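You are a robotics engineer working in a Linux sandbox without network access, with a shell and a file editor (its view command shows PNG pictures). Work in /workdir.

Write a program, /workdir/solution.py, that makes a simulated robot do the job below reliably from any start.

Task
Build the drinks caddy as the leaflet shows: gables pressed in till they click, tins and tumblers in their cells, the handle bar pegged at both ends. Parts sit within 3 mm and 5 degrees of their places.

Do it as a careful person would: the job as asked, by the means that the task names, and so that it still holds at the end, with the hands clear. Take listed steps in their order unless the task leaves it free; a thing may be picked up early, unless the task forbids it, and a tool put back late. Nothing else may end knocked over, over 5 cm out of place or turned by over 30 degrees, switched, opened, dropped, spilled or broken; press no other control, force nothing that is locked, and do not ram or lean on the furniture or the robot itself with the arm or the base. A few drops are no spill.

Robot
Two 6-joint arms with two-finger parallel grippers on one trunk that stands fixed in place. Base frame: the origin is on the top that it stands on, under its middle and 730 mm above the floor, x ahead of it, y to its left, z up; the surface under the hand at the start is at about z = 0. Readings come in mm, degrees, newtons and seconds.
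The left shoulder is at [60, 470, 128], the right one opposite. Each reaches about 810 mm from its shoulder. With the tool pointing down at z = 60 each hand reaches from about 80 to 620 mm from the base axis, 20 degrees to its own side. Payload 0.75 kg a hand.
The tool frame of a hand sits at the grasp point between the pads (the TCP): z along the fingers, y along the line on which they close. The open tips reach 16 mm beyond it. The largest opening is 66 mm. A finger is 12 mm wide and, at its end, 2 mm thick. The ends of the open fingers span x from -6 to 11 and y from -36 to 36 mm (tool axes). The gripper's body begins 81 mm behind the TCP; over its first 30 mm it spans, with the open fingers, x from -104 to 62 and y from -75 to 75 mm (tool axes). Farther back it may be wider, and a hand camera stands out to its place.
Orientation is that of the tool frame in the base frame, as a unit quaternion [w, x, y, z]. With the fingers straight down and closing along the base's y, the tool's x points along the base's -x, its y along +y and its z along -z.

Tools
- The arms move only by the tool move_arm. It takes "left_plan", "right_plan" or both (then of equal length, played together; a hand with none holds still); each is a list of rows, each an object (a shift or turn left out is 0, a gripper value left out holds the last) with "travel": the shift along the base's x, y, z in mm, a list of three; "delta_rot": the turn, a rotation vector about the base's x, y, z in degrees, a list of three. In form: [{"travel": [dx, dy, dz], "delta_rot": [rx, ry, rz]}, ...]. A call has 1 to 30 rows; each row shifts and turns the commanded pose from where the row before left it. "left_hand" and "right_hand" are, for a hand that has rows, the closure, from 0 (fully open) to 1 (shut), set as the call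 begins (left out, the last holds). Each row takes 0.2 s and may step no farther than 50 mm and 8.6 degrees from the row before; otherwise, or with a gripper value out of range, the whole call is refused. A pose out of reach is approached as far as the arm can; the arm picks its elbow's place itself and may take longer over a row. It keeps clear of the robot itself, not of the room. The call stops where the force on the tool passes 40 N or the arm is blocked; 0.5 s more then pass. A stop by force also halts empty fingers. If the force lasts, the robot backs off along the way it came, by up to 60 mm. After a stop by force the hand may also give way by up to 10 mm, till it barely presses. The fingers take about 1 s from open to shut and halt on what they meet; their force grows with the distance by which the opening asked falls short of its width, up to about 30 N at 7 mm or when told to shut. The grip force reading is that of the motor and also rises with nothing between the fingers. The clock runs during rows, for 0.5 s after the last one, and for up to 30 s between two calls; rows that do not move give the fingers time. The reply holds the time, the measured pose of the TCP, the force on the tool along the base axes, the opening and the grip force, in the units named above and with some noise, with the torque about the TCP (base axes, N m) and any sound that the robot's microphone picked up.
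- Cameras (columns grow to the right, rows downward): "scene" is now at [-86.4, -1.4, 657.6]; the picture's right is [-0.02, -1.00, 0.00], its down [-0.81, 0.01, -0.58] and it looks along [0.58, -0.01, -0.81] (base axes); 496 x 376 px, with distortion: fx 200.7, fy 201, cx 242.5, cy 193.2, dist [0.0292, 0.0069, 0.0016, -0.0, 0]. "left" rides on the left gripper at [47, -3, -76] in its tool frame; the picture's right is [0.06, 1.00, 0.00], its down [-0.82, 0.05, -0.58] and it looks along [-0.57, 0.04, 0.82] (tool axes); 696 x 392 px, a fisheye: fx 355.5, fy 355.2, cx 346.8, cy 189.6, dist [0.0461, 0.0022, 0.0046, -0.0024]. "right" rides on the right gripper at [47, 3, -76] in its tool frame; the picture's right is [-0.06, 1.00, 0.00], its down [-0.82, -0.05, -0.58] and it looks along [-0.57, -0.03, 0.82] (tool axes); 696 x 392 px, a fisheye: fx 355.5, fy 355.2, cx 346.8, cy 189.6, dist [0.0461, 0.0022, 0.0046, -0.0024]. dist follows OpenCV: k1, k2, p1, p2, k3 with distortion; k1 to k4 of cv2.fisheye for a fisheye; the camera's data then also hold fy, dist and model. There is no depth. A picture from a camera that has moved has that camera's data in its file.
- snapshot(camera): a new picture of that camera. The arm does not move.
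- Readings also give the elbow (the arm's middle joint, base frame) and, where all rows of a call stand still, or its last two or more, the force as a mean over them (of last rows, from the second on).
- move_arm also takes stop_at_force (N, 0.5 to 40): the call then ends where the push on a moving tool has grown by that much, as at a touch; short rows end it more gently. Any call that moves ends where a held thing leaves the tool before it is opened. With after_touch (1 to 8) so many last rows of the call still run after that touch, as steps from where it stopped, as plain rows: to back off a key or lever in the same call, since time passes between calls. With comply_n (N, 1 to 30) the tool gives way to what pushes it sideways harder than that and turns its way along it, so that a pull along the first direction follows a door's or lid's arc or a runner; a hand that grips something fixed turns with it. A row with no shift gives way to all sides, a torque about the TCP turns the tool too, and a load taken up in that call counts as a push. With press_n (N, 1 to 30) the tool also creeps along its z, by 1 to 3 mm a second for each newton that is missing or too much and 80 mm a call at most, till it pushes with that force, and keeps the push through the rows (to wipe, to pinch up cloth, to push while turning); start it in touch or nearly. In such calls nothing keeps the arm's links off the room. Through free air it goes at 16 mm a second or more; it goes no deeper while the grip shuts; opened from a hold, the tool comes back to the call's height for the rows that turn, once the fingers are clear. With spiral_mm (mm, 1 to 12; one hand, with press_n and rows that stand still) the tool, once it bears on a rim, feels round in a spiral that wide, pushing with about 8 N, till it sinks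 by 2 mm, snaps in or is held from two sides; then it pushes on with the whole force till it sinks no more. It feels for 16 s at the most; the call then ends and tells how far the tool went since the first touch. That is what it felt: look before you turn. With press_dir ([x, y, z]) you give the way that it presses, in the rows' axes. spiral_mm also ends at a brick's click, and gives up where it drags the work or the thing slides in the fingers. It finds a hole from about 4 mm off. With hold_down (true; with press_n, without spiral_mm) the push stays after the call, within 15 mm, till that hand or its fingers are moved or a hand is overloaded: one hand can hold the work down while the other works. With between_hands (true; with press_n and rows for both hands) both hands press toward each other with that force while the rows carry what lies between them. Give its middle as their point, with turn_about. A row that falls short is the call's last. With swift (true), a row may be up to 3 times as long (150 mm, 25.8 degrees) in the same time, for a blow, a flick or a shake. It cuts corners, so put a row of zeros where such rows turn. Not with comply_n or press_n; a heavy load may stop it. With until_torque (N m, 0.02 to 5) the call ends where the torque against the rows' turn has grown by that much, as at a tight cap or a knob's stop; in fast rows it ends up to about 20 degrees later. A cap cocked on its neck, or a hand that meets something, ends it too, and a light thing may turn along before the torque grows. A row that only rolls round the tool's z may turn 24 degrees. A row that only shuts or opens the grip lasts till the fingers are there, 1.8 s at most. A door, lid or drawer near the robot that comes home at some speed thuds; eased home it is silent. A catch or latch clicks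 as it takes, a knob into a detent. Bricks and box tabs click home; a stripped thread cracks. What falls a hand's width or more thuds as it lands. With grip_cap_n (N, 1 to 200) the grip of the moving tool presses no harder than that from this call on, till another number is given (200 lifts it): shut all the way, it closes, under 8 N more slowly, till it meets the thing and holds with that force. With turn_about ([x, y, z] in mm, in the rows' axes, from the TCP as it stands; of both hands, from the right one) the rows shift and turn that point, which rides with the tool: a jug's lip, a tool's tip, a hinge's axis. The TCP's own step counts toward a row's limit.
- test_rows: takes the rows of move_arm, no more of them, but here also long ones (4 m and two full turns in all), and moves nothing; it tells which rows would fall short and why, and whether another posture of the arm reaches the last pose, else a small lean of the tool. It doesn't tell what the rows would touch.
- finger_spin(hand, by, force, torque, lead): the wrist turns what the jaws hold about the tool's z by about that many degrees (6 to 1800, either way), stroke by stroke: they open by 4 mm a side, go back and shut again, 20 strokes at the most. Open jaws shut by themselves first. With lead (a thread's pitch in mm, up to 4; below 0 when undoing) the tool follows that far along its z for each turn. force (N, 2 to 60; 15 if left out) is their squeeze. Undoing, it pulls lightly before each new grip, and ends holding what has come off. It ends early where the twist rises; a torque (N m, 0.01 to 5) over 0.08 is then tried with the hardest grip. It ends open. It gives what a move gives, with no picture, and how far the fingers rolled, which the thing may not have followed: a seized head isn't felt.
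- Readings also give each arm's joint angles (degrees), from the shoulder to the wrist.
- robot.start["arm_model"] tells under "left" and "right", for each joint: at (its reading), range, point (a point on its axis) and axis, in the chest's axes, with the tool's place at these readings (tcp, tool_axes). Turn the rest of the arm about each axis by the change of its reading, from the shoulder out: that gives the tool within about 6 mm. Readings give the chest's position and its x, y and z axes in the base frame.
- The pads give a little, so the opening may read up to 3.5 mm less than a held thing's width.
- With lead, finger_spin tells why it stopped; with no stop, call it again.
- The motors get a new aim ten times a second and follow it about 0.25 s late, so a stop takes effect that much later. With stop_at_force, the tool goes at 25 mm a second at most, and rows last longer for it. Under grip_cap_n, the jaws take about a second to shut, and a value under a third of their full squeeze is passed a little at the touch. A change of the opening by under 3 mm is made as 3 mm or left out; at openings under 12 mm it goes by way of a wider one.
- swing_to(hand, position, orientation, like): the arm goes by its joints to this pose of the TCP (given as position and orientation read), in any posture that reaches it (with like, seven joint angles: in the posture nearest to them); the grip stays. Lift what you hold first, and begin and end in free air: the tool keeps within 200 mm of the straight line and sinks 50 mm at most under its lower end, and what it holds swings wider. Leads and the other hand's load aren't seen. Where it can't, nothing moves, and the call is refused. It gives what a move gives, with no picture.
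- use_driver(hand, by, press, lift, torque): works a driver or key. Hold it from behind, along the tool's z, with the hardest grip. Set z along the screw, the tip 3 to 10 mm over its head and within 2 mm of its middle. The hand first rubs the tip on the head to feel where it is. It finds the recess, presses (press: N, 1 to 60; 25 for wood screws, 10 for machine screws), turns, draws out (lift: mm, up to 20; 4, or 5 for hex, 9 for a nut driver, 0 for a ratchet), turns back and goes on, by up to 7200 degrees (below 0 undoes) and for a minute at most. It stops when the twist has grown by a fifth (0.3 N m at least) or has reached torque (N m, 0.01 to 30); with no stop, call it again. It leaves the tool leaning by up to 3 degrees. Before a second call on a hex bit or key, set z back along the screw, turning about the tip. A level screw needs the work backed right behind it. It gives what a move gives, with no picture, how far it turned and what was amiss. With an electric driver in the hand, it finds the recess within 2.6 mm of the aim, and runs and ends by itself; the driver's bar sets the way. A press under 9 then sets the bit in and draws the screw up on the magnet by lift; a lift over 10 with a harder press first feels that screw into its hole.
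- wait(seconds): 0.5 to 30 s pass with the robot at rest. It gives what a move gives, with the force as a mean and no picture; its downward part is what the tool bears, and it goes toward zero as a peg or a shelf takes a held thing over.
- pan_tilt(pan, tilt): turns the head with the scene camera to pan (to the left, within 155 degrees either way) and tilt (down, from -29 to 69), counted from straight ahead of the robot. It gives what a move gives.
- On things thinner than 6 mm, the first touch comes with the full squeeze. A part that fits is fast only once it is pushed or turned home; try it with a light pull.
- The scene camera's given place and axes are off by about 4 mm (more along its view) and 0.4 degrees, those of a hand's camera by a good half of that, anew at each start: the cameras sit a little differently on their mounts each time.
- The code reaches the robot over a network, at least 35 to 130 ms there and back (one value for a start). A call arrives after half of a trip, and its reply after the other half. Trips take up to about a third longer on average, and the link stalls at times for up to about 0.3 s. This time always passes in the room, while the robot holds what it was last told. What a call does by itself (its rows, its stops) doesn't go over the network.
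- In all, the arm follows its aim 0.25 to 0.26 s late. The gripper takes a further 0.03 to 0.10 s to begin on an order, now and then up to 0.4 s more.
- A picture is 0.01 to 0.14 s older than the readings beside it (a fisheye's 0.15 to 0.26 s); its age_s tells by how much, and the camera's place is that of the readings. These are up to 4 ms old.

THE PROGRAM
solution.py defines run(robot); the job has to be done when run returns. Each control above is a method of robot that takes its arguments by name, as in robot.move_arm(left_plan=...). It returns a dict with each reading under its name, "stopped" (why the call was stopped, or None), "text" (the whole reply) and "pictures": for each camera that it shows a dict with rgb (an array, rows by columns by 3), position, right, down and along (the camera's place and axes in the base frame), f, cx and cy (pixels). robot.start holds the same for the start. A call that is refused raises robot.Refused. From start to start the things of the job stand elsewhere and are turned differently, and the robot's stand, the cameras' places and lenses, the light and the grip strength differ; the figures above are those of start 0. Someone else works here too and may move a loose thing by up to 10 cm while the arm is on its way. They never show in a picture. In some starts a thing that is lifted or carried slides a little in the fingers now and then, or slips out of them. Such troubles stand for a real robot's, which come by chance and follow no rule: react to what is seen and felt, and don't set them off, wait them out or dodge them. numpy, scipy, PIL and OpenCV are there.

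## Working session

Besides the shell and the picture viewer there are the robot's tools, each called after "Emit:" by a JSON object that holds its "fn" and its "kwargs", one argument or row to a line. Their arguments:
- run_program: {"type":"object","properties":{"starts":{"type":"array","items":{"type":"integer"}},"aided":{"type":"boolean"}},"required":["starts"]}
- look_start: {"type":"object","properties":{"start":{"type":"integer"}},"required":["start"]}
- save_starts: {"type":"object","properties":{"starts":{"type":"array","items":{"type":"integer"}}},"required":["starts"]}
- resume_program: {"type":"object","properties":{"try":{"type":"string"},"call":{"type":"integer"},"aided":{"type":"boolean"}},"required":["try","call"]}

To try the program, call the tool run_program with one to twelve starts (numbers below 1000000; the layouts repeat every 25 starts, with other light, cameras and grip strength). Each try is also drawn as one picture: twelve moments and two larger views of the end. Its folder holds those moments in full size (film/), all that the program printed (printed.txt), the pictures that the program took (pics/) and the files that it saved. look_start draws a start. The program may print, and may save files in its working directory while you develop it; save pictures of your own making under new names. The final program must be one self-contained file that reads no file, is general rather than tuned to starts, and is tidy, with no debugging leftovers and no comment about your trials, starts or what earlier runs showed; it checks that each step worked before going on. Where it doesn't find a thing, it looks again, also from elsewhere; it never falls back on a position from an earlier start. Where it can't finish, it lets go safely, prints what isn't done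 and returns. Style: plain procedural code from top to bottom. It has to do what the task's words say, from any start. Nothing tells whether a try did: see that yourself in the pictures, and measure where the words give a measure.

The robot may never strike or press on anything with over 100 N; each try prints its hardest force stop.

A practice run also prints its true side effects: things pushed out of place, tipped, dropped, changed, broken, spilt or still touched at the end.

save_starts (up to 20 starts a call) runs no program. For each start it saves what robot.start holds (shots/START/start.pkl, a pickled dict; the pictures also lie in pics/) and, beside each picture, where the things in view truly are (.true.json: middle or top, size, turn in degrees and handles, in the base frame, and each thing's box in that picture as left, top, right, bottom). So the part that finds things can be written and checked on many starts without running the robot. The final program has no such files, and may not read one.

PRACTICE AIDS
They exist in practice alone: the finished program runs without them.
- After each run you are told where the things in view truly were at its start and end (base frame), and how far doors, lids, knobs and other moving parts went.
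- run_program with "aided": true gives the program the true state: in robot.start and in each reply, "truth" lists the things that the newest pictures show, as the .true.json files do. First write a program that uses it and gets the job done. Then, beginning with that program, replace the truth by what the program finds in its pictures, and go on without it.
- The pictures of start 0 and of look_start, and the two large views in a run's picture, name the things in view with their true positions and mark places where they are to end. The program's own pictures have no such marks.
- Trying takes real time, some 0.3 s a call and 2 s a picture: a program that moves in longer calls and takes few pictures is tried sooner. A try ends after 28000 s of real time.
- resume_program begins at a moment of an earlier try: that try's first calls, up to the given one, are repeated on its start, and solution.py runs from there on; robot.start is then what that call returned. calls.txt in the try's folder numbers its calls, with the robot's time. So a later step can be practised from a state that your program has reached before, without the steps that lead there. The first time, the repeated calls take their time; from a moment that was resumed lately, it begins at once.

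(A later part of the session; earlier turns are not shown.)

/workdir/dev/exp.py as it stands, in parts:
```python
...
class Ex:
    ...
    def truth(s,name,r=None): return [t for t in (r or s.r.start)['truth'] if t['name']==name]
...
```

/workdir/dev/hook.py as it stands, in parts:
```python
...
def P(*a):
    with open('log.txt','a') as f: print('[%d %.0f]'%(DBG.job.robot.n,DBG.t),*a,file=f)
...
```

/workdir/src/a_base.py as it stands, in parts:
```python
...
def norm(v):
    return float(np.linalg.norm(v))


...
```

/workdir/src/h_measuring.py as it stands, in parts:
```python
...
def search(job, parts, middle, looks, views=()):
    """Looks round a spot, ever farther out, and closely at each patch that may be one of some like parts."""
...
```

```bash
cd /workdir && sed -n 120,140p runs/042_start141/log.txt | cut -c1-150; echo ...; sed -n 222,256p runs/042_start141/log.txt | cut -c1-150; echo; echo 122; sed -n 298,312p runs/042_start122/log.txt | cut -c1-150;  echo 124; sed -n 266,276p runs/042_start124/log.txt | cut -c1-150; echo 109; sed -n 374,384p runs/042_start109/log.txt | cut -c1-150; sed -n 456,470p runs/042_start109/log.txt | cut -c1-150
```

```text
[177 366] STOP stopped in row 10 (left hand): it sank and bears again, or is held from two sides; the commanded pose is now the measured one
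[177 366] KEY the left tool went since the first touch [6.9, 2.4, -11.4]
[179 366] fit 52 measure_hold ga:76 all:76 err 1.7 firm 0.11
[179 366]   held moved [ 0.1 -0.2 -1.1  1.2  0.3  0.2] floor [2.1 1.3 0. ] 
[181 366] fit 53 measure_hold ga:77 all:76 err 1.1 firm 0.10
[181 366]   held moved [-0.   0.  -0.2 -0.  -0.1  0. ] floor [0.2 0.1 0. ] 
[182 372]   at -1.5 [-1.5 -1.7  1.1  0.1  0.1  0.1] [ 5.4 -4.   7.4]
[183 375]   bear [-0. -0. -5.] [-1.7 -2.4  1.1  0.3  0.4  0. ] [ 2.1 -1.5  5.1]
[184 378]   bear [ -0.  -0. -10.] [-1.4 -3.4  1.   0.2  0.5 -0.1] [ 2.6 -3.8 10.2]
[185 380] KEY heard snap
[185 380]   bear [ -0.  -0. -15.] [-0.8 -3.7  0.1  0.1  0.4 -0.1] [ 0.3  0.  10.2]
[186 383]   bear [0. 0. 0.] [-0.8 -3.7  0.2  0.2  0.4 -0. ] [ 5.5 -6.5  3.6]
[189 387] fit 54 confirm  all:32 err 2.0 firm 0.10
[189 387] TROUBLE gable the floor is gone from its place ['check_seats', 'check_seats', 'measure', 'confirm']
[189 387] checkpoint 189
[200 409] ==== gable
[200 409] plan ('left', 23) 0.0s
[202 414] fit 55 confirm pl:46 ga:83 all:63 err 0.7 firm 0.53
[204 418] fit 56 confirm pl:39 ga:78 all:47 err 0.4 firm 0.27
[204 418] grasp gable left 6 [256.  371.7  22. ] lean 0 tool [-0.26  0.02 -0.97]
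[209 429]   got [ 0.2  0.   0.7  0.  -0.1  0. ] 4.8
...
[310 616] ==== side rail
[310 616] plan ('left', 53) 0.2s
[313 626] fit 81 confirm ra:43 si:81 all:55 err 1.3 firm 0.43
[315 629] fit 82 confirm ra:33 si:70 all:44 err 1.0 firm 0.30
[315 629] fit 83 confirm ra:0 si:66 all:66 err 0.5 firm 0.03
[315 629] TROUBLE side rail the side rail is not where it was ['pick_up', 'take', 'seize', 'confirm']
[315 629] checkpoint 315
[315 629] ==== side rail
[315 629] plan ('left', 18) 0.0s
[317 635] fit 84 confirm ra:13 si:34 all:21 err 0.6 firm 0.03
[317 635] fit 85 confirm ra:52 si:73 all:60 err 1.7 firm 0.47
[317 635] TROUBLE side rail the side rail is not where it was ['pick_up', 'take', 'seize', 'confirm']
[317 635] checkpoint 317
[317 635] ==== side rail
[317 635] plan ('right', 55) 0.2s
[320 647] fit 86 confirm ra:45 si:80 all:58 err 2.4 firm 0.39
[322 651] fit 87 confirm ra:28 si:87 all:42 err 1.0 firm 0.28
[322 651] fit 88 confirm ra:33 si:88 all:47 err 0.8 firm 0.33
[322 651] grasp side rail right 6 [ 153.4 -163.9    9.8] lean 1 tool [-0.07 -0.5  -0.86]
[327 662]   got [ 0.1 -0.  -0.6 -0.  -0.3 -0. ] 5.0
[328 664] STOP stopped in row 8 (right hand): the held thing left the tool; the commanded pose is now the measured one
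[328 664] TROUBLE side rail the side rail slipped out of the fingers ['pick_up', 'take', 'go', 'follow']
[328 664] checkpoint 328
[332 672] patch [ 155. -164.   80.] side rail (array([ 153., -170.,   10.]), array([0.02, 0.  , 1.  ]))
[332 672] ==== side rail
[332 672] plan ('right', 55) 0.1s
[334 685] fit 89 confirm si:82 all:82 err 1.0 firm 0.62
[336 688] fit 90 confirm si:92 all:92 err 0.4 firm 0.92
[336 688] grasp side rail right 6 [ 153.2 -170.     8.8] lean 1 tool [-0.07 -0.5  -0.86]
[341 696]   got [-0.   0.   0.3 -0.  -0.1 -0. ] 5.0
[345 708] fit 91 check_caddy  all:63 err 0.2 firm 0.56
[348 714] fit 92 confirm  all:75 err 0.9 firm 0.58
[351 716] fit 93 measure_hold si:85 all:74 err 1.2 firm 0.58
[351 716]   held moved [ 0.4 -0.1 -2.1 -0.1  0.3 -0.2] floor [ 0.6 -0.3 -0.3] 
[352 718]   at 66 [-0.7  0.3 65.6  0.3 -0.   0.2] [10.2 15.3  0.9]

122
[434 856]   at 3 [0.3 0.6 2.4 0.3 0.1 0.1] [-0.4  0.6  2.1]
[435 856]   at -1.5 [ 0.2 -0.6 -0.7 -0.2 -0.3  0.1] [ 1.6 -2.5 10.5]
[437 856] fit 114 measure_hold be:61 all:76 err 1.4 firm 0.27
[437 856]   held moved [ 0.   0.  -0.  -0.  -0.   0.1] floor [0. 0. 0.] 
[440 864] fit 115 confirm  all:75 err 2.6 firm 0.59
[440 864] fit 116 shows_in_seat  all:75 err 0.1 firm 0.66
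[444 871] fit 117 confirm  all:79 err 2.5 firm 0.68
[444 871] fit 118 shows_in_seat  all:79 err 0.6 firm 0.35
[444 871] seats [('ber', [1.9, -1.7, -0.0])]
[444 871] TROUBLE berry tin the berry tin is off its place ['check_seats', 'check_seats']
[444 871] checkpoint 444
[444 871] ==== berry tin
[444 871] plan ('left', 13) 0.4s
[446 880] fit 119 confirm be:64 all:64 err 0.4 firm 0.48
[448 882] fit 120 confirm be:73 all:73 err 0.4 firm 0.66
124
[374 702]   at 3 [ 0.7 -1.2  2.1 -0.3  0.2 -0.2] [  3.8 -13.6  -2.8]
[375 702]   at -1.5 [ 1.1  0.   0.7  0.1 -0.3  0.1] [  2.6 -11.3   0.4]
[377 702] fit 98 measure_hold or:71 all:78 err 1.1 firm 0.48
[377 702]   held moved [-0.  -0.1 -0.1  0.1 -0.2  0.1] floor [-0.2 -0.  -0. ] 
[380 706] fit 99 confirm  all:80 err 1.8 firm 0.67
[380 706] fit 100 shows_in_seat  all:81 err 0.6 firm 0.36
[385 718] fit 101 confirm  all:72 err 2.2 firm 0.62
[385 718] fit 102 shows_in_seat  all:72 err 0.9 firm 0.41
[385 718] seats [('ora', [1.4, -2.6, -0.2])]
[385 718] TROUBLE orange tin the orange tin is off its place ['check_seats', 'check_seats']
[385 718] checkpoint 385
109
[499 920]   at 3 [ 0.8  0.2  2.9 -0.1  0.2  0.1] [1.4 3.8 3.1]
[500 922]   at -1.5 [ 0.1 -0.1  1.7 -0.1  0.3 -0. ] [2.2 2.2 7.6]
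[502 922] fit 140 measure_hold tu:73 all:79 err 1.5 firm 0.54
[502 922]   held moved [ 0.2  0.2  0.   0.  -0.2 -0.1] floor [-0.2  0.2  0.3] 
[505 927] fit 141 confirm  all:80 err 2.3 firm 0.70
[505 927] fit 142 shows_in_seat  all:83 err 2.1 firm 0.89
[510 940] fit 143 confirm  all:79 err 2.6 firm 0.73
[510 940] fit 144 shows_in_seat  all:78 err 0.9 firm 0.67
[510 940] seats [('tum', [2.8, -0.2, 0.7])]
[510 940] TROUBLE tumbler the tumbler is off its place ['check_seats', 'check_seats']
[510 940] checkpoint 510
[596 1083] fit 172 shows_in_seat  all:74 err 0.4 firm 0.61
[596 1083] fit 173 shows_in_seat  all:74 err 0.5 firm 0.62
[596 1083] seats [('ora', [0.1, -1.5, -0.4]), ('lem', [0.7, -0.5, -0.2]), ('ber', [0.5, -0.2, -0.3]), ('tum', [0.2, 0.1, -0.2]), ('tum', [-0.0, 0.3, 0
[596 1083] ==== bar
[596 1083] plan None 0.0s
[596 1083] TROUBLE bar no arm can get at the bar ['pick_up']
[596 1083] checkpoint 596
[600 1096] patch [401. 201.   8.] bar (array([397., 204.,   9.]), array([-0.,  0.,  1.]))
[600 1096] ==== bar
[602 1112] fit 174 confirm  all:69 err 1.3 firm 0.63
[604 1116] fit 175 confirm  all:78 err 1.4 firm 0.44
[604 1116] grasp gable left 6 [291.7 143.   13.3] lean 0 tool [-0.  0. -1.]
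[609 1123]   got [ 0.3  0.   0.2  0.  -0.1  0. ] 4.9
[613 1134] fit 176 confirm  all:72 err 2.4 firm 0.60
[613 1134] move_caddy [193. 141.   1.] [210. 187.  58.]
```

```bash
cd /workdir && cat > dev/acc.py <<'E'
import sys,re,numpy as np,glob
# lines: run start | floor x y turn | orange x y lemon x y berry x y tumbler x y (3) | bar x y | peg x y peg x y
def loc(f,p):
    c,s=np.cos(np.radians(f[2])),np.sin(np.radians(f[2])); d=np.array(p)-f[:2]
    return np.array([c*d[0]+s*d[1],-s*d[0]+c*d[1]])
E=[];M=[]
for l in open('dev/truth.txt'):
    v=l.split(); run=v[0]; v=np.array(v[1:],float); f=v[:3].copy(); P=v[3:].reshape(-1,2)
    pegs=P[7:9]; a=np.degrees(np.arctan2(*(pegs[0]-pegs[1])[::-1])); da=(a-f[2]+90)%180-90; f[2]+=np.clip(0.5*da,-.5,.5)
    L=np.array([loc(f,p) for p in P]); sg=np.sign(L[0,1]); L*=sg
    e=[p-np.array([66*round(p[0]/66),33*np.sign(p[1])]) for p in L[:6]]
    o=np.argsort(L[3:6,0]); e=e[:3]+[e[3+i] for i in o]
    e+= [L[6]]+[p-[111*np.sign(p[0]),0] for p in L[7:]]
    print(run,' '.join('%.1f'%np.linalg.norm(x) for x in e))
    E+=list(np.linalg.norm(e[:6],axis=1))
print('cans rms %.2f max %.2f'%(np.sqrt(np.mean(np.square(E))),max(E)),np.histogram(E,[0,1,1.5,2,2.5,3,9])[0])
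E
cat > dev/truth.txt <<'E'
042_start118 283 -14 -104 236 -71 251 -6 267 58 298 -86 316 -21 331 41 283 -14 256 -121 311 94
042_start119 204 32 -118 144 -12 174 47 203 105 265 75 202 -43 233 15 204 31 255 129 152 -67
042_start122 217 -20 -108 165 -73 186 -11 206 54 249 -29 270 33 226 -92 217 -20 182 -125 253 85
042_start124 250 -7 36 177 -20 230 18 283 58 216 -73 270 -33 322 5 249 -7 159 -72 340 58
042_start109 214 185 58 153 148 187 203 223 259 280 224 204 110 243 167 213 184 273 278 153 90
042_start110 257 22 -98 217 -40 224 27 235 91 301 84 280 -49 291 19 257 23 243 -87 272 133
042_start112 196 79 78 243 136 230 72 215 6 178 150 151 23 164 85 196 80 220 189 174 -29
042_start114 190 53 -102 145 -7 159 59 173 124 210 -18 236 111 224 48 190 53 213 162 168 -56
042_start131 196 63 -91 229 128 229 62 229 -4 164 64 162 -1 163 129 196 63 195 -48 199 174
042_start133 189 19 69 134 -31 157 32 182 92 219 7 244 70 196 -54 189 18 148 -85 230 122
042_start141 293 69 89 327 133 325 68 325 1 260 70 258 4 259 135 293 67 295 179 292 -44
E
python dev/acc.py; for s in 118 119 122 124 109 110 112 114 131 133 141; do grep "seats \[('ora.*tum" runs/042_start$s/log.txt | tail -1 | python -c "
import sys,re,numpy as np
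l=sys.stdin.read(); v=eval(l[l.index('seats')+6:]); print($s,' '.join('%.1f'%np.linalg.norm(x[1][:2]) for x in v))"; done
```

```text
042_start118 1.6 0.1 0.2 0.8 1.5 0.9 0.0 0.6 0.9
042_start119 1.1 0.9 2.8 1.3 1.6 1.0 1.0 1.4 0.9
042_start122 0.7 1.4 1.1 1.9 1.5 1.2 0.0 0.4 1.1
042_start124 1.1 1.9 1.2 0.6 1.0 0.8 1.0 1.0 0.0
042_start109 2.4 1.0 1.8 3.1 1.2 3.0 1.4 0.9 2.1
042_start110 1.9 0.6 2.0 1.4 2.0 2.6 1.0 1.4 1.0
042_start112 1.3 1.7 1.6 0.7 0.9 2.0 1.0 1.7 1.2
042_start114 2.3 1.5 1.8 1.3 2.5 0.2 0.0 0.4 0.8
042_start131 1.2 0.4 1.3 1.3 1.1 1.4 0.0 1.0 1.0
042_start133 0.6 1.6 0.5 0.5 0.7 1.5 1.0 0.9 0.8
042_start141 1.5 1.1 1.5 2.1 0.5 1.1 2.0 1.0 2.1
cans rms 1.50 max 3.09 [20 22 16  4  3  1]
118 1.2 0.6 0.5 0.5 0.6 1.9
119 0.5 0.7 1.7 1.3 1.1 1.2
122 1.3 1.5 0.8 1.2 1.0 0.5
124 0.9 1.7 1.5 0.3 2.3 0.6
109 1.5 0.9 0.5 0.2 0.3 0.3
110 2.5 0.6 2.0 1.9 1.7 1.8
112 1.1 0.3 1.3 0.8 1.4 1.0
114 1.7 0.8 1.6 0.3 1.7 0.6
131 1.4 0.4 0.8 0.8 1.1 1.8
133 0.9 0.7 0.7 0.4 0.8 1.3
141 1.2 0.8 1.5 1.4 0.9 1.1
```

```bash
cd /workdir && sed -n 1,34p src/g_planning.py; sed -n 79,480p src/g_planning.py
```

```text
# ---------------------------------------------------------------- choosing holds
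#
# A grip is the tool's pose in a part's frame. Of each kind's sets of grips, the first is the one with
# which it is set in; the others serve to pick it up where it lies awkwardly, and to hand it over.

PAD = np.array([2.5, 0.0, 10.0])
TILTS = (0, 15, -15, 30, -30, 45, -45)
ALL_ROUND = range(-150, 181, 30)
ACROSS_Z = (rx(90), rx(90) @ rz(180))
ACROSS_X = (rx(90) @ rz(90), rx(90) @ rz(-90))


def grip_set(width, opening, spots, tilts, frames=(np.eye(3),)):
    """Grips that close along a frame's y and lean about it, with the middle of the pads on one of the spots."""
    choices = list(itertools.product(np.array(spots, float), tilts, frames))
    return Record(width=width, opening=opening,
                  grips=np.array([pose(spot, frame @ ry(tilt) @ DOWN) @ pose(-PAD) for spot, tilt, frame in choices]),
                  costs=np.array([0.3 * min(60, abs(tilt - tilts[0])) + 0.4 * norm(np.abs(spot) - np.abs(spots[0]))
                                  for spot, tilt, _ in choices]))


def handling(way, gates, slack, hover, step, *sets, skew=0, retreat=45):
    """The way out of a kind's seat; how far out it passes narrow openings, and how far off it may be there;
    how far before the first it is measured; the turns that leave it the same; its sets of grips;
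    the turn with which it is brought there; and how far the fingers draw back from it."""
    return Record(way=np.array(way, float), gates=gates, slack=slack, hover=hover, sets=sets, round=step < 180,
                  turns=np.array([pose(R=rz(angle)) for angle in range(0, 360, step)]), retreat=retreat,
                  arrival=pose((gates[0] + hover) * np.array(way), rz(skew)))


def face_spots(xs, zs):
    return [(side * x, 0, z) for z in zs for x in xs for side in ((1, -1) if x else (1,))]
def pick_poses(part, grips):
    """For each grip and turn: the tool's poses before the grasp, at it, and after the lift."""
    T = part.T @ HANDLING[part.kind].turns @ grips[:, None]
    return np.stack([T @ pose(-50 * UP), T, pose(45 * UP) @ T], 2)


def place_poses(kind, seat, grips):
    """For each grip and turn: the tool's poses from before the entry to the seat, and after letting go."""
    rules = HANDLING[kind]
    shorts = np.linspace(rules.gates[0] + rules.hover, 0, 2 + rules.gates[0] // 70)
    poses = [seat @ rules.turns @ T @ grips[:, None] for T in [rules.arrival] + [pose(short * rules.way) for short in shorts]]
    return np.stack(poses + [poses[-1] @ pose(-rules.retreat * UP)], 2)


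def reach_costs(job, arm, poses):
    """The postures for rows of poses, and for each row a cost that grows near the joints' limits.

    It is infinite where the arm cannot get there, or would plainly meet the room or the head's post."""
    paths = postures(arm, poses)
    spare = spare_of(paths).min(-1)
    swing, raised = np.radians(paths[..., 0]), np.radians(paths[..., 1])
    bend = SHOULDER[arm.hand][:2] + ELBOW[2] * np.sin(raised)[..., None] * np.stack([np.cos(swing), np.sin(swing)], -1)
    palm = poses[..., None, :3, 3] + PALM_CORNERS @ np.swapaxes(poses[..., :3, :3], -1, -2)
    free = (bend @ WALL_WAYS.T < job.walls - BEND_RADIUS - 4).all(-1)
    free &= (((palm[..., 0] > 60) | (np.abs(palm[..., 1]) > 60)) & (above_ground(job, palm) > 5)).all(-1)
    smooth = np.abs(np.diff(paths, axis=-2)).max((-1, -2), initial=0) < 45
    return paths, np.where((spare > 3) & smooth & free.all(-1), 150 / np.maximum(spare - 1, 1), np.inf)


def best_row(job, arm, poses, points, bodies, more=0):
    """The cost and the number of the row of poses that is easiest to reach and leaves most room."""
    paths, costs = reach_costs(job, arm, poses)
    costs, best = costs + more, (np.inf, 0)
    for row in np.argsort(costs):
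        if costs[row] >= best[0]:
            break
        room = clearance(job, arm, paths[row], points, bodies, 10)
        if room > -DEEPEST_GRAZE:
            best = min(best, (costs[row] + 60 / max(room, LEAST_ROOM) - 6 + 30 * max(0, LEAST_ROOM - room), row))
    return best


def fits_round(part, grip, opening):
    return depth_in(part.shape, apply(grip, hand_points(opening))).min() > LEAST_ROOM


def pick_choice(job, arm, part, hold, number, ignored=()):
    """How an arm would pick a part up with one of a set's grips, and at what cost."""
    grip, cost, row = hold.grips[number], np.inf, 0
    if fits_round(part, grip, hold.opening):
        cost, row = best_row(job, arm, pick_poses(part, grip[None])[0], hand_points(hold.opening),
                             fixed_obstacles(job, [part, *ignored]))
    cost += 25 * sum(plan.part is part and plan.arm is arm and (plan.grip == grip).all() for plan in job.failed_picks)
    return Record(cost=cost + hold.costs[number], part=part, arm=arm, hold=hold, grip=grip, turn=HANDLING[part.kind].turns[row])


def place_choice(job, arm, part, seat, grip):
    """What it costs to set a part in with a grip, and how it is best turned in its seat."""
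    rules, seat, bodies = HANDLING[part.kind], job.floor.T @ seat, fixed_obstacles(job, [part])
    poses, hole = place_poses(part.kind, seat, grip[None])[0], seat[:3, 3] + UP
    to_camera = unit((poses[:, -2] @ arm.camera)[:, :3, 3] - hole)
    blind = part.kind == "peg" and (cast(bodies, hole, to_camera)[0] < 80) | (to_camera[:, 2] > 0.91)
    cost, row = best_row(job, arm, poses, hand_points(rules.sets[0].width + 4), bodies, 15 * blind)
    return Record(cost=cost, turn=rules.turns[row])


def cheapest(bounds, evaluate):
    """The cheapest of some choices, from lower bounds of their costs and a function for the whole; None if none will do."""
    best = Record(cost=np.inf)
    for bound, *choice in sorted(bounds, key=lambda item: item[0]):
        if bound >= best.cost:
            break
        best = min(best, evaluate(*choice), key=lambda found: found.cost)
    return best if best.cost < np.inf else None


def with_cost(choice, more):
    return Record(**dict(vars(choice), cost=choice.cost + more))


def plan_direct(job, part, seat):
    """The best way for one arm to pick a part up and set it into a seat."""
    hold = HANDLING[part.kind].sets[0]
    picks, places = pick_poses(part, hold.grips), place_poses(part.kind, job.floor.T @ seat, hold.grips)

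    def evaluate(arm, number):
        pick = pick_choice(job, arm, part, hold, number)
        return with_cost(pick, place_choice(job, arm, part, seat, pick.grip).cost if pick.cost < np.inf else 0)

    return cheapest([(cost, arm, number) for arm in job.arms.values() for number, cost in enumerate(
        hold.costs + reach_costs(job, arm, picks)[1].min(1) + reach_costs(job, arm, places)[1].min(1))], evaluate)


def placing_costs(job, arm, part, seat):
    """For each set of grips: what it costs an arm to set a part into a seat with each of them."""
    first, *others = HANDLING[part.kind].sets
    return [np.array([place_choice(job, arm, part, seat, grip).cost for grip in first.grips])] + [
        hold.costs + np.inf for hold in others]


def room_beside(giver, points, grips):
    """How far points on a hand that takes a part over with some grips stay from the hand that holds it and lets go."""
    bodies = gripper_bodies(giver.grip, giver.hold.width)
    bodies += [body for back in (0, 15, 30) for body in gripper_bodies(giver.grip @ pose(-back * UP), giver.hold.width + 6)[:2]]
    points = (points @ np.swapaxes(grips[..., :3, :3], -1, -2) + grips[..., None, :3, 3]).reshape(-1, 3)
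    depths = np.min([depth_in(body.shape, apply(inverse(body.T), points)) for body in bodies], axis=0)
    return depths.reshape(grips.shape[:-2] + (-1,)).min(-1)


@functools.cache
def offering_poses(hand):
    """Random poses of the tool, well above the table, that an arm reaches with ease."""
    random = np.random.default_rng(4)
    T = np.tile(np.eye(4), (40000, 1, 1))
    T[:, :3, :3] = Rotation.from_quat(random.normal(size=(len(T), 4))).as_matrix()
    T[:, :3, 3] = random.uniform([200, -200, 130], [500, 260, 330], (len(T), 3))
    return T[(spare_of(solve_joints(hand, T)) > 8) & (T[:, 2, 2] < 0.3)]


def plan_meeting(job, part, giver, taker):
    """The pose of a part at which two arms are at ease and clear of all things while it changes hands, and its cost."""
    T = offering_poses(giver.arm.hand) @ inverse(giver.grip)
    T = T[spare_of(postures(taker.arm, T @ taker.turn @ taker.grip)) > 5]
    (giving, costs), (taking, more) = (reach_costs(job, arm, np.stack([T @ grip, T @ grip @ pose(-back * UP)], 1))
                                       for arm, grip, back in ((giver.arm, giver.grip, 90), (taker.arm, taker.turn @ taker.grip, 50)))
    over_caddy = (np.abs((inverse(job.floor.T) @ T)[:, :2, 3]) < [140, 105]).all(1)
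    costs = costs + more + 0.05 * T[:, 2, 3] + 8 * over_caddy + 0.02 * np.abs(giving[:, 0] - giver.arm.q).max(1) - 20
    bodies, held = fixed_obstacles(job, [part]), hand_points(giver.hold.width, part, giver.grip)

    def evaluate(row):
        room = clearance(job, giver.arm, giving[row], held, bodies, 24)
        if room > 8:
            links = arm_bodies(giver.arm, giving[row, 0])[3:]
            room = min(room, clearance(job, taker.arm, taking[row], hand_points(FULL_OPENING), bodies + links, 24))
        return Record(cost=costs[row] + 480 / min(room, 24) - 20 if room > 8 else np.inf, T=T[row])

    rows = np.argsort(costs)
    return cheapest([(costs[row], row) for row in np.r_[rows[:30], rows[30:400:4]]], evaluate)


def takeovers(job, part, giver):
    """The holds with which the other arm may be able to take a part over, with the least that they cost."""
    rules, arm = HANDLING[part.kind], job.arms[OTHER[giver.arm.hand]]
    turns = rules.turns[::1 + rules.round]
    for family, hold in enumerate(rules.sets):
        grips = turns @ hold.grips[:, None]
        costs = giver.cost + HANDOVER_COST + hold.costs[:, None] + 8 * (1 + grips[..., :3, 2] @ giver.grip[:3, 2])
        for number, row in np.argwhere(room_beside(giver, hand_points(hold.opening)[::11], grips) > 2.5):
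            yield Record(cost=costs[number, row], arm=arm, hold=hold, family=family, number=number,
                         grip=hold.grips[number], turn=turns[row], giver=giver)


def check_takeover(job, part, taker):
    """A hold that is taken over, with its whole cost and the meeting for it."""
    grip, points = taker.turn @ taker.grip, hand_points(taker.hold.opening)
    points = np.vstack([points, points - 20 * UP, points - 40 * UP, hand_points(taker.hold.width)])
    room = min(12, room_beside(taker.giver, points, grip)) if fits_round(part, grip, taker.hold.opening) else 0
    taker.meeting = plan_meeting(job, part, taker.giver, taker) if room > 2.5 else None
    return with_cost(taker, 60 / room - 5 + taker.meeting.cost if taker.meeting else np.inf)


def first_holds(job, part):
    """The holds with which a part may be picked up, with the least that they cost."""
    for arm, (family, hold) in itertools.product(job.arms.values(), enumerate(HANDLING[part.kind].sets)):
        for number, cost in enumerate(hold.costs + reach_costs(job, arm, pick_poses(part, hold.grips))[1].min(1)):
            yield Record(cost=cost, arm=arm, hold=hold, family=family, number=number, giver=None)


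def plan_holds(job, part, seat, present=None):
    """A cheap chain of holds that leads a part to a seat, from where it lies or from the present hold; None if there is none.

    Each hold waits with a guess at the whole cost, and is checked only when it is the most promising."""
    placing = {hand: placing_costs(job, arm, part, seat) for hand, arm in job.arms.items()}
    best = {hand: (HANDLING[part.kind].sets[0].costs + placing[hand][0]).min() for hand in HANDS}
    passing = {hand: min(1.4 * HANDOVER_COST + best[OTHER[hand]], 2.8 * HANDOVER_COST + best[hand]) for hand in HANDS}
    queue, reached, order, checks = [], set(), itertools.count(), 0

    def push(stage, step, more):
        if step.cost + more < np.inf:
            heapq.heappush(queue, (step.cost + more, next(order), stage, step))

    def push_guesses(steps):
        for step in steps:
            step.place = placing[step.arm.hand][step.family][step.number]
            push("guessed", step, 12 + min(step.place, passing[step.arm.hand]))

    if present:
        push("checked", present, 0)
    else:
        push_guesses(first_holds(job, part))
    while queue and checks < 600:
        _, _, stage, step = heapq.heappop(queue)
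        key = step.arm.hand, step.family, step.number
        if stage == "placed":
            chain = [with_cost(step, step.place)]
            while chain[0].giver:
                chain.insert(0, chain[0].giver)
            return chain
        if key in reached:
            continue
        if stage == "guessed":
            checks += 1
            vars(step).update(vars(check_takeover(job, part, step) if step.giver else
                                   pick_choice(job, step.arm, part, step.hold, step.number)))
            push("checked", step, min(step.place, passing[step.arm.hand]))
        else:
            reached.add(key)
            push("placed", step, step.place)
            push_guesses(takeovers(job, part, step))
    return None


def plan_transfer(job, part, seat):
    """The best arm, grip and turn for picking up a part that is to go into a seat; None if there is none."""
    plan = plan_direct(job, part, seat)
    if plan is None or plan.cost > HANDOVER_COST + 30:
        chain = plan_holds(job, part, seat)
        plan = with_cost(chain[0], chain[-1].cost - chain[0].cost) if chain else plan
    if plan:
        plan.seat = seat
    return plan


# ---------------------------------------------------------------- choosing where the caddy stands

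OUTLINE = SHAPES["floor"].marks[SHAPES["floor"].marks[:, 2] < -11.9][::3]
FINE = 4.0


def flat_poses(spots):
    """Poses of the caddy from rows of x, y and heading."""
    T = np.tile(pose(12 * UP), spots.shape[:-1] + (1, 1))
    T[..., :2, 3] = spots[..., :2]
    T[..., :3, :3] = Rotation.from_rotvec(spots.reshape(-1, 3)[:, 2:] * UP, degrees=True).as_matrix().reshape(T[..., :3, :3].shape)
    return T


def free_table(job, but):
    """For each spot of the table: how far it is to the nearest thing, but for some."""
    taken = cv2.resize(np.uint8(job.heights > 0), None, fx=CELL / FINE, fy=CELL / FINE, interpolation=cv2.INTER_NEAREST)
    outlines = [apply(body.T, body.shape.corners) for body in fixed_obstacles(job, but)]
    for corners in outlines + [round_piece((100, 0)) + shoulder for shoulder in SHOULDER.values()]:
        cv2.fillConvexPoly(taken, cv2.convexHull(np.int32(((corners[:, :2] - CORNER) / FINE).round()[:, ::-1])), 1)
    spots = np.moveaxis(np.indices(taken.shape), 0, -1) * FINE + CORNER
    taken |= (spots[..., 0] < 0) | (spots @ WALL_WAYS.T > job.walls).any(-1)
    return np.float32(ndimage.distance_transform_edt(1 - taken) * FINE)


def room_on_table(free, spots):
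    T = flat_poses(spots)
    points = T[..., None, :2, 3] + OUTLINE[:, :2] @ np.swapaxes(T[..., :2, :2], -1, -2)
    return sample(free, (points.reshape(-1, len(OUTLINE), 2) - CORNER)[..., ::-1] / FINE).min(1).reshape(spots.shape[:-1])


def stand_picks(job, part):
    """For each arm: the cost of picking a part up with each of its first grips, once the parts before it are gone."""
    kinds, hold = list(SEATS), HANDLING[part.kind].sets[0]
    gone = [body for body in job.bodies if body.kind in kinds[:kinds.index(part.kind) + 1] or body is job.floor]
    return [np.array([pick_choice(job, arm, part, hold, number, gone).cost for number in range(len(hold.grips))])
            for arm in job.arms.values()]


def stand_places(job, kind, seat, stands):
    """For each arm, pose of the caddy and first grip: roughly what it costs to set a part into a seat."""
    rules, kinds = HANDLING[kind], list(SEATS)
    rows = place_poses(kind, seat, rules.sets[0].grips)[:, ::1 + 2 * rules.round]
    built = [new_body(other, T) for other in kinds[:kinds.index(kind) + 1] for T in SEATS[other] if norm(gap(T, seat)[:3]) > 1]
    points = hand_points(rules.sets[0].width + 4)
    costs = np.full((2, len(stands), len(rows)), np.inf)
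    for number, row in itertools.product(range(len(rows)), range(rows.shape[1])):
        balls = np.vstack([apply(T, points) for T in rows[number, row]])
        if room_for(NOWHERE, balls, np.zeros(len(balls)), built, 2 * LEAST_ROOM) > LEAST_ROOM:
            for arm, arm_costs in zip(job.arms.values(), costs):
                found = reach_costs(job, arm, stands[:, None] @ rows[number, row, :-1])[1]
                arm_costs[:, number] = np.minimum(arm_costs[:, number], found)
    return costs


def parts_of(job, *kinds):
    return [body for body in job.bodies if body.kind in kinds]


def open_seats(job, kind):
    return [seat for seat in job.seats[kind]
            if not any(body.done and body.kind == kind and norm(gap(body.seat, seat)[:3]) < 20 for body in job.bodies)]


def next_kind(job):
    return next((kind for kind in SEATS if open_seats(job, kind)), None)


def loose_parts(job, kind):
    return [body for body in placed_bodies(job) if body.kind == kind and not body.done]


def work_costs(job, kind, stands):
    """For each pose of the caddy: how hard it would be to put in the loose parts of a kind."""
    parts, seats, hold = loose_parts(job, kind), open_seats(job, kind), HANDLING[kind].sets[0]
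    if not seats:
        return np.zeros(len(stands))
    places = [stand_places(job, kind, seat, stands) for seat in seats]
    costs = np.array([[np.minimum(HANDOVER_COST + 25 + (place + hold.costs).min((0, 2)), 250) for place in places]] * len(seats))
    for i, part in enumerate(parts):
        picks = np.array(stand_picks(job, part))
        costs[i] = np.minimum(costs[i], [(place + picks[:, None]).min((0, 2)) for place in places])
    return np.min([sum(costs[i, j] ** 2 for i, j in enumerate(order)) for order in itertools.permutations(range(len(seats)))], axis=0)


def next_transfer(job, kind):
    """The plan for the part of a kind that is best put in next; None if there is none."""
    parts, seats = loose_parts(job, kind), open_seats(job, kind)
    plans = [[plan_transfer(job, part, seat) for seat in seats] for part in parts]
    orders = [[plans[i][j] for i, j in enumerate(order)] for order in itertools.permutations(range(len(seats)), len(parts))]
    best = min(orders, key=lambda order: sum(plan.cost if plan else 200 for plan in order), default=[])
    if kind == "peg" and len(seats) > 1:
        outer = np.sign(parts_of(job, "bar")[0].seat[0, 3])
        best = [plan for row in ([best] + plans) for plan in row if plan and plan.seat[0, 3] * outer >= 0][:1]
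    return min(filter(None, best), key=lambda plan: plan.cost, default=None)


def spot_of(T):
    return np.r_[T[:2, 3], heading(T[:3, 0])]


def drag_route(free, start, goal, spots):
    """The places on the roomiest way, with one bend, along which the caddy can slide to a goal; None if there is none."""
    bends = np.vstack([(start + goal) / 2, spots[np.random.default_rng(3).permutation(len(spots))[:300]]])
    bends[:, 2] = bends[0, 2] + wrap(bends[:, 2] - bends[0, 2], 180)
    shares = np.linspace(0, 1, 9)[1:, None]
    ways = np.concatenate([start + (bends[:, None] - start) * shares, bends[:, None] + (goal - bends[:, None]) * shares], 1)
    room = room_on_table(free, ways).min(1)
    length = (np.linalg.norm((bends - start) * [1, 1, 2], axis=1) + np.linalg.norm((goal - bends) * [1, 1, 2], axis=1))
    best = np.argmax(np.minimum(room, 20) - length / 25 - 100 * (room < min(10, room_on_table(free, start[None])[0] - 1)))
    return ways[best] if room[best] >= min(10, room_on_table(free, start[None])[0] - 1) else None


def better_stands(job):
    """Ways to slide the caddy to where the rest of the job is clearly easier, best first."""
    free, here = free_table(job, group_of(job, job.floor)), spot_of(job.floor.T)
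    spots = np.array(list(itertools.product(range(190, 360, 20), range(-60, 260, 20), range(-90, 90, 10))), float)
    spots = np.vstack([here, spots[room_on_table(free, spots) > 16]])
    spots[:, 2] = here[2] + wrap(spots[:, 2] - here[2], 180)
    halves = (0,) if any(body.done and body.kind in CANS for body in job.bodies) else (0, 180)
    costs = np.min([sum(work_costs(job, kind, flat_poses(spots + [0, 0, half])) for kind in CANS) for half in halves], axis=0)
    costs += sum(work_costs(job, kind, flat_poses(spots)) for kind in SEATS if kind not in CANS)
    costs[1:] += 500 * len(group_of(job, job.floor)[1:]) + 3 * np.linalg.norm((spots[1:] - here) * [1, 1, 2], axis=1)
    for number in np.argsort(costs)[:40]:
        if number == 0:
            return
        way = drag_route(free, here, spots[number], spots)
        if way is not None:
            yield way


def drag_rows(job, arm, way, hold):
    """Joint angles, a row apart, that slide the caddy along a way, with the tool at that pose in the caddy's frame."""
    stops = [job.floor.T] + [shifted(T, (job.floor.T[2, 3] - T[2, 3] - 2) * UP) for T in flat_poses(way[[7, 15]])]
    return [q for A, B in zip(stops, stops[1:]) for q in line(arm, A @ hold, B @ hold, 8)]


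def plan_sweep(job, peg):
    """An arm, and its poses in the rack's frame, to push a peg out of the trough beside the pegs' block.

    None if the peg does not lie in there, or cannot be pushed out."""
    rack, rows, more = job.racks[1], [], []
    if rack.T is None or peg.T is None:
        return None
    corners, free = apply(inverse(rack.T) @ peg.T, peg.shape.corners), free_table(job, [rack, peg])
    if (np.abs(corners.mean(0) - [0, 23, 16]) > [95, 16, 10]).any():
        return None
    for way, tilt, flip in itertools.product((1, -1), (0, 15, -15, 30, -30), (0, 180)):
        stops = np.linspace((way * corners[:, 0]).min() - 22, 92, 5)
        row = [pose([way * x, 23, 22], rx(8) @ ry(tilt) @ rz(flip) @ DOWN) @ pose(-PAD) for x in stops]
        rows.append([pose(50 * UP) @ row[0], *row, pose(50 * UP) @ row[-1]])
        landing = apply(rack.T, [[way * x, 23, 0] for x in (110, 135, 160)])[:, :2]
        room = sample(free, (landing - CORNER)[:, ::-1] / FINE).min()
        more.append(0.3 * abs(tilt) - 0.1 * stops[0] + 2 * max(0, 60 - room) if room > 15 else np.inf)

    def evaluate(arm):
        cost, row = best_row(job, arm, rack.T @ np.array(rows), hand_points(0), fixed_obstacles(job, [peg]), np.array(more))
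        return Record(cost=cost, arm=arm, poses=rows[row])

    return cheapest([(-np.inf, arm) for arm in job.arms.values()], evaluate)


def plan_drag(job):
    """A way to a better place for the caddy, and a grip on one of its boards that leads it there; None if there is none."""
    group, picks = group_of(job, job.floor), None
    bodies, points = fixed_obstacles(job, group + [arm.holds for arm in job.arms.values()]), hand_points(6)
    for way in better_stands(job):
        picks = picks or sorted((pick_choice(job, arm, board, HANDLING[board.kind].sets[0], number)
                                 for board in group if board.kind in ("divider", "gable")
                                 for arm in job.arms.values() if not arm.holds
                                 for number in range(len(HANDLING[board.kind].sets[0].grips))),
                                key=lambda pick: pick.cost + 0.4 * norm((pick.part.seat @ pick.turn @ pick.grip)[:3, 3]))
        for pick in [pick for pick in picks if pick.cost < 2 * HANDOVER_COST][:40]:
            with contextlib.suppress(NoWay):
                path = drag_rows(job, pick.arm, way, pick.part.seat @ pick.turn @ pick.grip)
                if spare_of(np.array(path)).min() > 4 and clearance(job, pick.arm, path[::2], points, bodies) > 5:
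                    return Record(**vars(pick), way=way)
    return None
```

```bash
cd /workdir && grep -n "move_caddy\|plan_drag\|^\[.*\] plan \|====" runs/042_start109/log.txt | cut -c1-120 | paste - - | cut -c1-140 | head -30
```

```text
29:[57 134] ==== divider	30:[57 134] plan ('left', 12) 0.5s
52:[88 186] ==== divider	58:[102 222] move_caddy [213. 203.  41.] [191. 143.   1.]
59:[102 222] plan ('left', 29) 0.3s	81:[133 268] ==== gable
82:[133 268] plan ('left', 11) 0.0s	122:[179 357] ==== gable
123:[179 357] plan ('left', 9) 0.0s	158:[220 435] ==== middle rail
159:[220 435] plan ('left', 34) 0.1s	181:[252 489] ==== side rail
182:[252 489] plan ('left', 22) 0.2s	204:[284 541] ==== side rail
205:[284 541] plan ('right', 31) 0.1s	228:[316 597] ==== orange tin
229:[316 597] plan ('left', 11) 0.1s	265:[362 686] ==== lemon tin
266:[362 686] plan ('left', 7) 0.0s	294:[398 740] ==== berry tin
295:[398 740] plan ('left', 10) 0.2s	325:[433 808] ==== tumbler
326:[433 808] plan ('left', 15) 0.9s	354:[469 864] ==== tumbler
355:[469 864] plan ('right', 23) 0.5s	385:[510 940] ==== tumbler
386:[510 940] plan ('left', 12) 4.4s	422:[554 1010] ==== tumbler
423:[554 1010] plan ('right', 44) 0.7s	459:[596 1083] ==== bar
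460:[596 1083] plan None 0.0s	464:[600 1096] ==== bar
470:[613 1134] move_caddy [193. 141.   1.] [210. 187.  58.]	471:[613 1134] plan ('left', 32) 0.0s
507:[654 1196] ==== peg	508:[654 1196] plan ('left', 135) 13.6s
521:[681 1289] plan ('right', 130) 12.8s	577:[743 1411] ==== peg
578:[743 1411] plan ('right', 34) 0.7s	
```

```bash
cd /workdir && grep -H "TROUBLE.*\(slipped out\|slid in\|turned in\)" runs/0{2,3,4}*/log.txt | sed -e 's/runs\///' -e 's/\/log.txt//' -e 's/TROUBLE//' -e "s/'//g" | cut -c1-150; echo; grep -H "TROUBLE.*\(not where it was\|gone from\)" runs/0{39,41,42}*/log.txt | sed -e 's/runs\///' -e 's/\/log.txt//' -e 's/TROUBLE//' -e "s/'//g" | awk '{k=$1; sub(/:.*/,"",k); if(c[k]++<2) print}' | cut -c1-130
```

```text
027_start40:[17 589]  orange tin the orange tin has slid in the fingers [set_in, arrive]
033_start40:[15 1134]  peg the peg has slid in the fingers [set_in, arrive]
035_start107:[96 238]  divider the divider slipped out of the fingers [take, go, follow, send]
039_start103:[344 642]  lemon tin the lemon tin slipped out of the fingers [set_in, arrive, reach, travel]
039_start104:[65 166]  divider the divider slipped out of the fingers [pick_up, take, go, follow]
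039_start104:[457 825]  tumbler the tumbler has slid in the fingers [set_in, arrive]
039_start105:[680 1278]  peg the peg has slid in the fingers [set_in, arrive]
039_start107:[250 525]  gable the gable slipped out of the fingers [get_ready, hand_over, hand_over, reach]
039_start107:[402 791]  side rail the side rail has slid in the fingers [set_in, arrive]
039_start108:[237 466]  middle rail the middle rail has slid in the fingers [set_in, arrive]
039_start111:[676 1310]  peg the peg has slid in the fingers [set_in, arrive]
039_start113:[764 1374]  peg the peg has slid in the fingers [set_in, arrive]
039_start114:[427 769]  berry tin the berry tin has slid in the fingers [set_in, arrive]
041_start116:[659 1166]  peg the peg has slid in the fingers [set_in, arrive]
041_start116:[713 1268]  peg the peg has slid in the fingers [set_in, arrive]
041_start117:[607 1095]  peg the peg has turned in the fingers [set_in, arrive, measure_hold, measure_hold]
041_start123:[152 302]  gable the gable has slid in the fingers [set_in, arrive]
042_start114:[452 908]  tumbler the tumbler has slid in the fingers [set_in, arrive]
042_start141:[328 664]  side rail the side rail slipped out of the fingers [pick_up, take, go, follow]

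039_start104:[365 662]  lemon tin the lemon tin is not where it was [pick_up, take, seize, confirm]
039_start105:[759 1449]  peg the peg is gone from its place [pick_up, take, seize, confirm]
039_start106:[449 812]  tumbler the tumbler is not where it was [pick_up, take, seize, confirm]
039_start107:[731 1390]  peg the peg is gone from its place [pick_up, take, seize, confirm]
039_start110:[214 439]  gable the gable is gone from its place [pick_up, take, seize, confirm]
039_start111:[502 974]  tumbler the tumbler is not where it was [pick_up, take, seize, confirm]
039_start111:[652 1245]  peg the peg is gone from its place [pick_up, take, seize, confirm]
039_start112:[475 843]  tumbler the tumbler is not where it was [pick_up, take, seize, confirm]
039_start113:[454 803]  tumbler the tumbler is gone from its place [pick_up, take, seize, confirm]
039_start113:[577 1014]  tumbler the tumbler is not where it was [pick_up, take, seize, confirm]
039_start114:[859 1573]  peg the peg is gone from its place [pick_up, take, seize, confirm]
041_start100:[440 827]  berry tin the berry tin is gone from its place [pick_up, take, seize, confirm]
041_start115:[539 955]  bar the bar is not where it was [pick_up, take, seize, confirm]
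041_start116:[527 940]  tumbler the tumbler is not where it was [pick_up, take, seize, confirm]
041_start116:[569 1016]  bar the bar is not where it was [pick_up, take, seize, confirm]
041_start118:[57 152]  divider the divider is not where it was [pick_up, take, seize, confirm]
041_start120:[294 559]  orange tin the orange tin is not where it was [pick_up, take, seize, confirm]
041_start122:[484 888]  berry tin the berry tin is not where it was [pick_up, take, seize, confirm]
041_start122:[677 1205]  peg the peg is gone from its place [pick_up, take, seize, confirm]
041_start124:[445 839]  lemon tin the lemon tin is not where it was [pick_up, take, seize, confirm]
041_start124:[637 1173]  bar the bar is not where it was [pick_up, take, seize, confirm]
042_start114:[645 1242]  peg the peg is gone from its place [pick_up, take, seize, confirm]
042_start122:[333 662]  orange tin the orange tin is not where it was [pick_up, take, seize, confirm]
042_start122:[633 1212]  peg the peg is gone from its place [pick_up, take, seize, confirm]
042_start141:[189 387]  gable the floor is gone from its place [check_seats, check_seats, measure, confirm]
042_start141:[315 629]  side rail the side rail is not where it was [pick_up, take, seize, confirm]
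```

```bash
cd /workdir && cat dev/hook.py | sed -n 40,110p | cut -c1-220; sed -n 113,140p src/b_shapes.py | grep -n -A6 FINGER_SECTIONS | head -20
```

```text
    P('====',kind)
    try: _put(job,kind)
    except Trouble as t:
        P('TROUBLE',kind,t,[f.name for f in traceback.extract_tb(t.__traceback__)][2:6]); checkpoint(job); raise
    P('after',spot_of(job.floor.T).round()); checkpoint(job)
_ho=hand_over
def hand_over(job,over):
    P('handover from',over.giver.arm.hand,'to set',over.family,over.number,'cost %.0f meeting %.0f'%(over.cost,over.meeting.cost),over.meeting.T[:3,3].round()); return _ho(job,over)
_mc=move_caddy
def move_caddy(job):
    a=spot_of(job.floor.T).round(); _mc(job); P('move_caddy',a,spot_of(job.floor.T).round())
_fr=feel_round
def feel_round(job,arm):
    P('SPIRAL'); _fr(job,arm)
_nt=next_transfer
def next_transfer(job,kind):
    t=time.process_time(); p=_nt(job,kind); P('plan',p and (p.arm.hand,round(p.cost)),'%.1fs'%(time.process_time()-t)); return p
_take=take_reading
def take_reading(job,r):
    DBG.t=r['t']
    if r['stopped']: P('STOP',r['stopped'][:150])
    for k in r:
        if not (k.startswith(("left","right","chest","head pan")) or "joints allow" in k or k.startswith("stop") or k in ('t','stopped','text','pictures','truth')): P('KEY',k,r[k])
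    for l in r['text'].split('\n'):
        if 'click' in l or 'thud' in l: P('TEXT',l[:200])
    return _take(job,r)
_look=look
def look(job,camera):
    v=_look(job,camera)
    job.robot.note(T=v.T,screens=[(b.kind,b.T) for b in v.screens],qs={h:a.q+a.offsets for h,a in job.arms.items()},bases={h:a.base for h,a in job.arms.items()},op={h:a.opening for h,a in job.arms.items()},gain=np.median
    return v
_new_job=new_job
def new_job(robot):
    DBG.job=_new_job(dbg.Log(robot)); return DBG.job
def checkpoint(job):
    robot=job.robot; job.robot=None
    shapes={id(s):k for k,s in SHAPES.items()}
    for b in job.bodies: b.shape=None
    keep={h:a.hold for h,a in job.arms.items()}
    for a in job.arms.values(): a.hold=[h is a.hold for h in HANDLING[a.holds.kind].sets].index(True) if a.holds else None
    fp=job.failed_picks; job.failed_picks=[]; pl=getattr(job,'plan',None); job.plan=pl and Record(part=pl.part,seat=pl.seat)
    pickle.dump(job,open('cp_%d.pkl'%(robot.n+DBG.off),'wb')); job.robot=robot; job.failed_picks=fp; job.plan=pl
    for h,a in job.arms.items(): a.hold=keep[h]
    for b in job.bodies: b.shape=SHAPES[b.kind]
    P('checkpoint',robot.n+DBG.off)
DBG.off=0
def start_job(robot):
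    if robot.start['t']>0:
        f=open('/workdir/dev/resume.txt').read().strip(); DBG.off=int(f.split('cp_')[1][:-4])
        log=dbg.Log(robot); job=DBG.job=pickle.load(open(f,'rb')); job.robot=log; job.seats['peg']=SEATS['peg']; upgrade(job)
        for b in job.bodies: b.shape=SHAPES[b.kind]
        for a in job.arms.values(): a.hold=HANDLING[a.holds.kind].sets[a.hold] if a.holds else None
        return job
    job=new_job(robot); prepare(job); P('walls',job.walls,[(b.kind[:6],None if b.T is None else b.T[:3,3].round()) for b in job.bodies if b.base is None])
    for h,a in job.arms.items(): P(h,a.offsets,gap(np.eye(4),a.mount),a.lag)
    checkpoint(job)
    return job
def rel(job,part,seat):
    T=inverse(goal(job,part,seat))@part.T; return np.r_[T[:3,3],turn_vector(T[:3,:3])].round(1)
_advance=advance
def advance(job,arm,seat,short,pace,free=False):
    r=_advance(job,arm,seat,short,pace,free); P('  at',short,rel(job,arm.holds,seat),arm.force); DBG.seat=seat; return r
_bear=bear_on
def bear_on(job,arm,q,force):
    r=_bear(job,arm,q,force); P('  bear',force,rel(job,arm.holds,DBG.seat),arm.force); return r
_mh=measure_hold
def measure_hold(job,arm,doubt):
    g=arm.grip; f=job.floor.T; r=_mh(job,arm,doubt); P('  held moved',gap(g,arm.grip).round(1),'floor',gap(f,job.floor.T).round(1)[:3],true_state(job,arm.holds)); return r
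_grasp=grasp
def grasp(job,arm,part,hold,grip):
    P('grasp',part.kind,arm.hand,hold.width,(part.T[:3,3]).round(1),'lean %.0f'%lean(part.T),'tool',(part.T@grip)[:3,2]); g=_grasp(job,arm,part,hold,grip); P('  got',gap(grip,g).round(1),arm.opening); return g
3:FINGER_SECTIONS = np.array([(-29, 30, 4, 25, -70), (-29, 30, 4, 25, -52), (-16, 17, 0, 15, -22), (-2.5, 9, 0, 2.5, 16.5)])
4:FINGER = np.vstack([box(*section, section[-1])[::2] for section in FINGER_SECTIONS])
5-FINGERS = [make_shape("dark", [FINGER * [1, side, 1]], 0) for side in (-1, 1)]
6-FINGERTIP = np.vstack([box(-1.56, 8.36, -0.07, 1.77, 15.6, 15.6), box(-11.6, 13.85, 2.72, 13.88, -12, -12)])[::2]
7-FINGERTIPS = [make_shape("black", [FINGERTIP * [1, side, 1]], 1.0) for side in (-1, 1)]
8-PALM = make_shape("dark", [box(-32, 32, -77, 77, -118, -68), box(30, 64, -14, 14, -92, -70),
9-                           box(-106, -30, -24, 24, -138, -82), box(-38, 38, -38, 38, -200, -118)], 12.0)
10-
```

```bash
cd /workdir && cat > dev/canerr.py <<'E'
import sys,re,glob,numpy as np
R=[]
for f in sorted(sum([glob.glob(f'runs/{p}*/log.txt') for p in sys.argv[1:]],[])):
    kind=None
    for l in open(f):
        if '====' in l: kind=l.split('==== ')[1].strip(); at=None; got=False
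        if kind and ('tin' in kind or kind=='tumbler'):
            if ' grasp ' in l: tz=np.array(re.search(r'tool \[(.*?)\]',l)[1].split(),float)
            m=re.search(r'at -1.5 \[(.*?)\]',l)
            if m: at=np.array(m[1].split(),float)[:2]
            m=re.search(r'held moved \[(.*?)\]',l)
            if m and at is not None: at=at-np.array(m[1].split(),float)[:2]
            if ' seats ' in l and at is not None and not got:
                v=eval(l[l.index('seats')+6:]); got=True
                if v and v[0][1] is not None: R.append((kind=='tumbler',*at,*v[0][1][:2],np.degrees(np.arccos(-tz[2]))))
R=np.array(R)
for t in (0,1):
    r=R[R[:,0]==t]; d=r[:,3:5]-r[:,1:3]
    print('tumbler' if t else 'tin',len(r),'hand mean',r[:,1:3].mean(0).round(2),'sd',r[:,1:3].std(0).round(2),'| after mean',r[:,3:5].mean(0).round(2),'sd',r[:,3:5].std(0).round(2),'| diff sd',d.std(0).round(2),'max',np.abs(d).max(0).round(1), '>2:',(np.linalg.norm(r[:,3:5],axis=1)>2).mean().round(2))
E
python dev/canerr.py 039 041 042
```

```text
tin 103 hand mean [0.1  0.02] sd [0.86 0.54] | after mean [ 0.01 -0.4 ] sd [0.93 0.79] | diff sd [1.17 0.81] max [3.3 2.7] >2: 0.08
tumbler 99 hand mean [ 0.18 -0.04] sd [1.11 0.69] | after mean [0.11 0.24] sd [0.79 0.76] | diff sd [1.35 0.97] max [4.  3.2] >2: 0.03
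```

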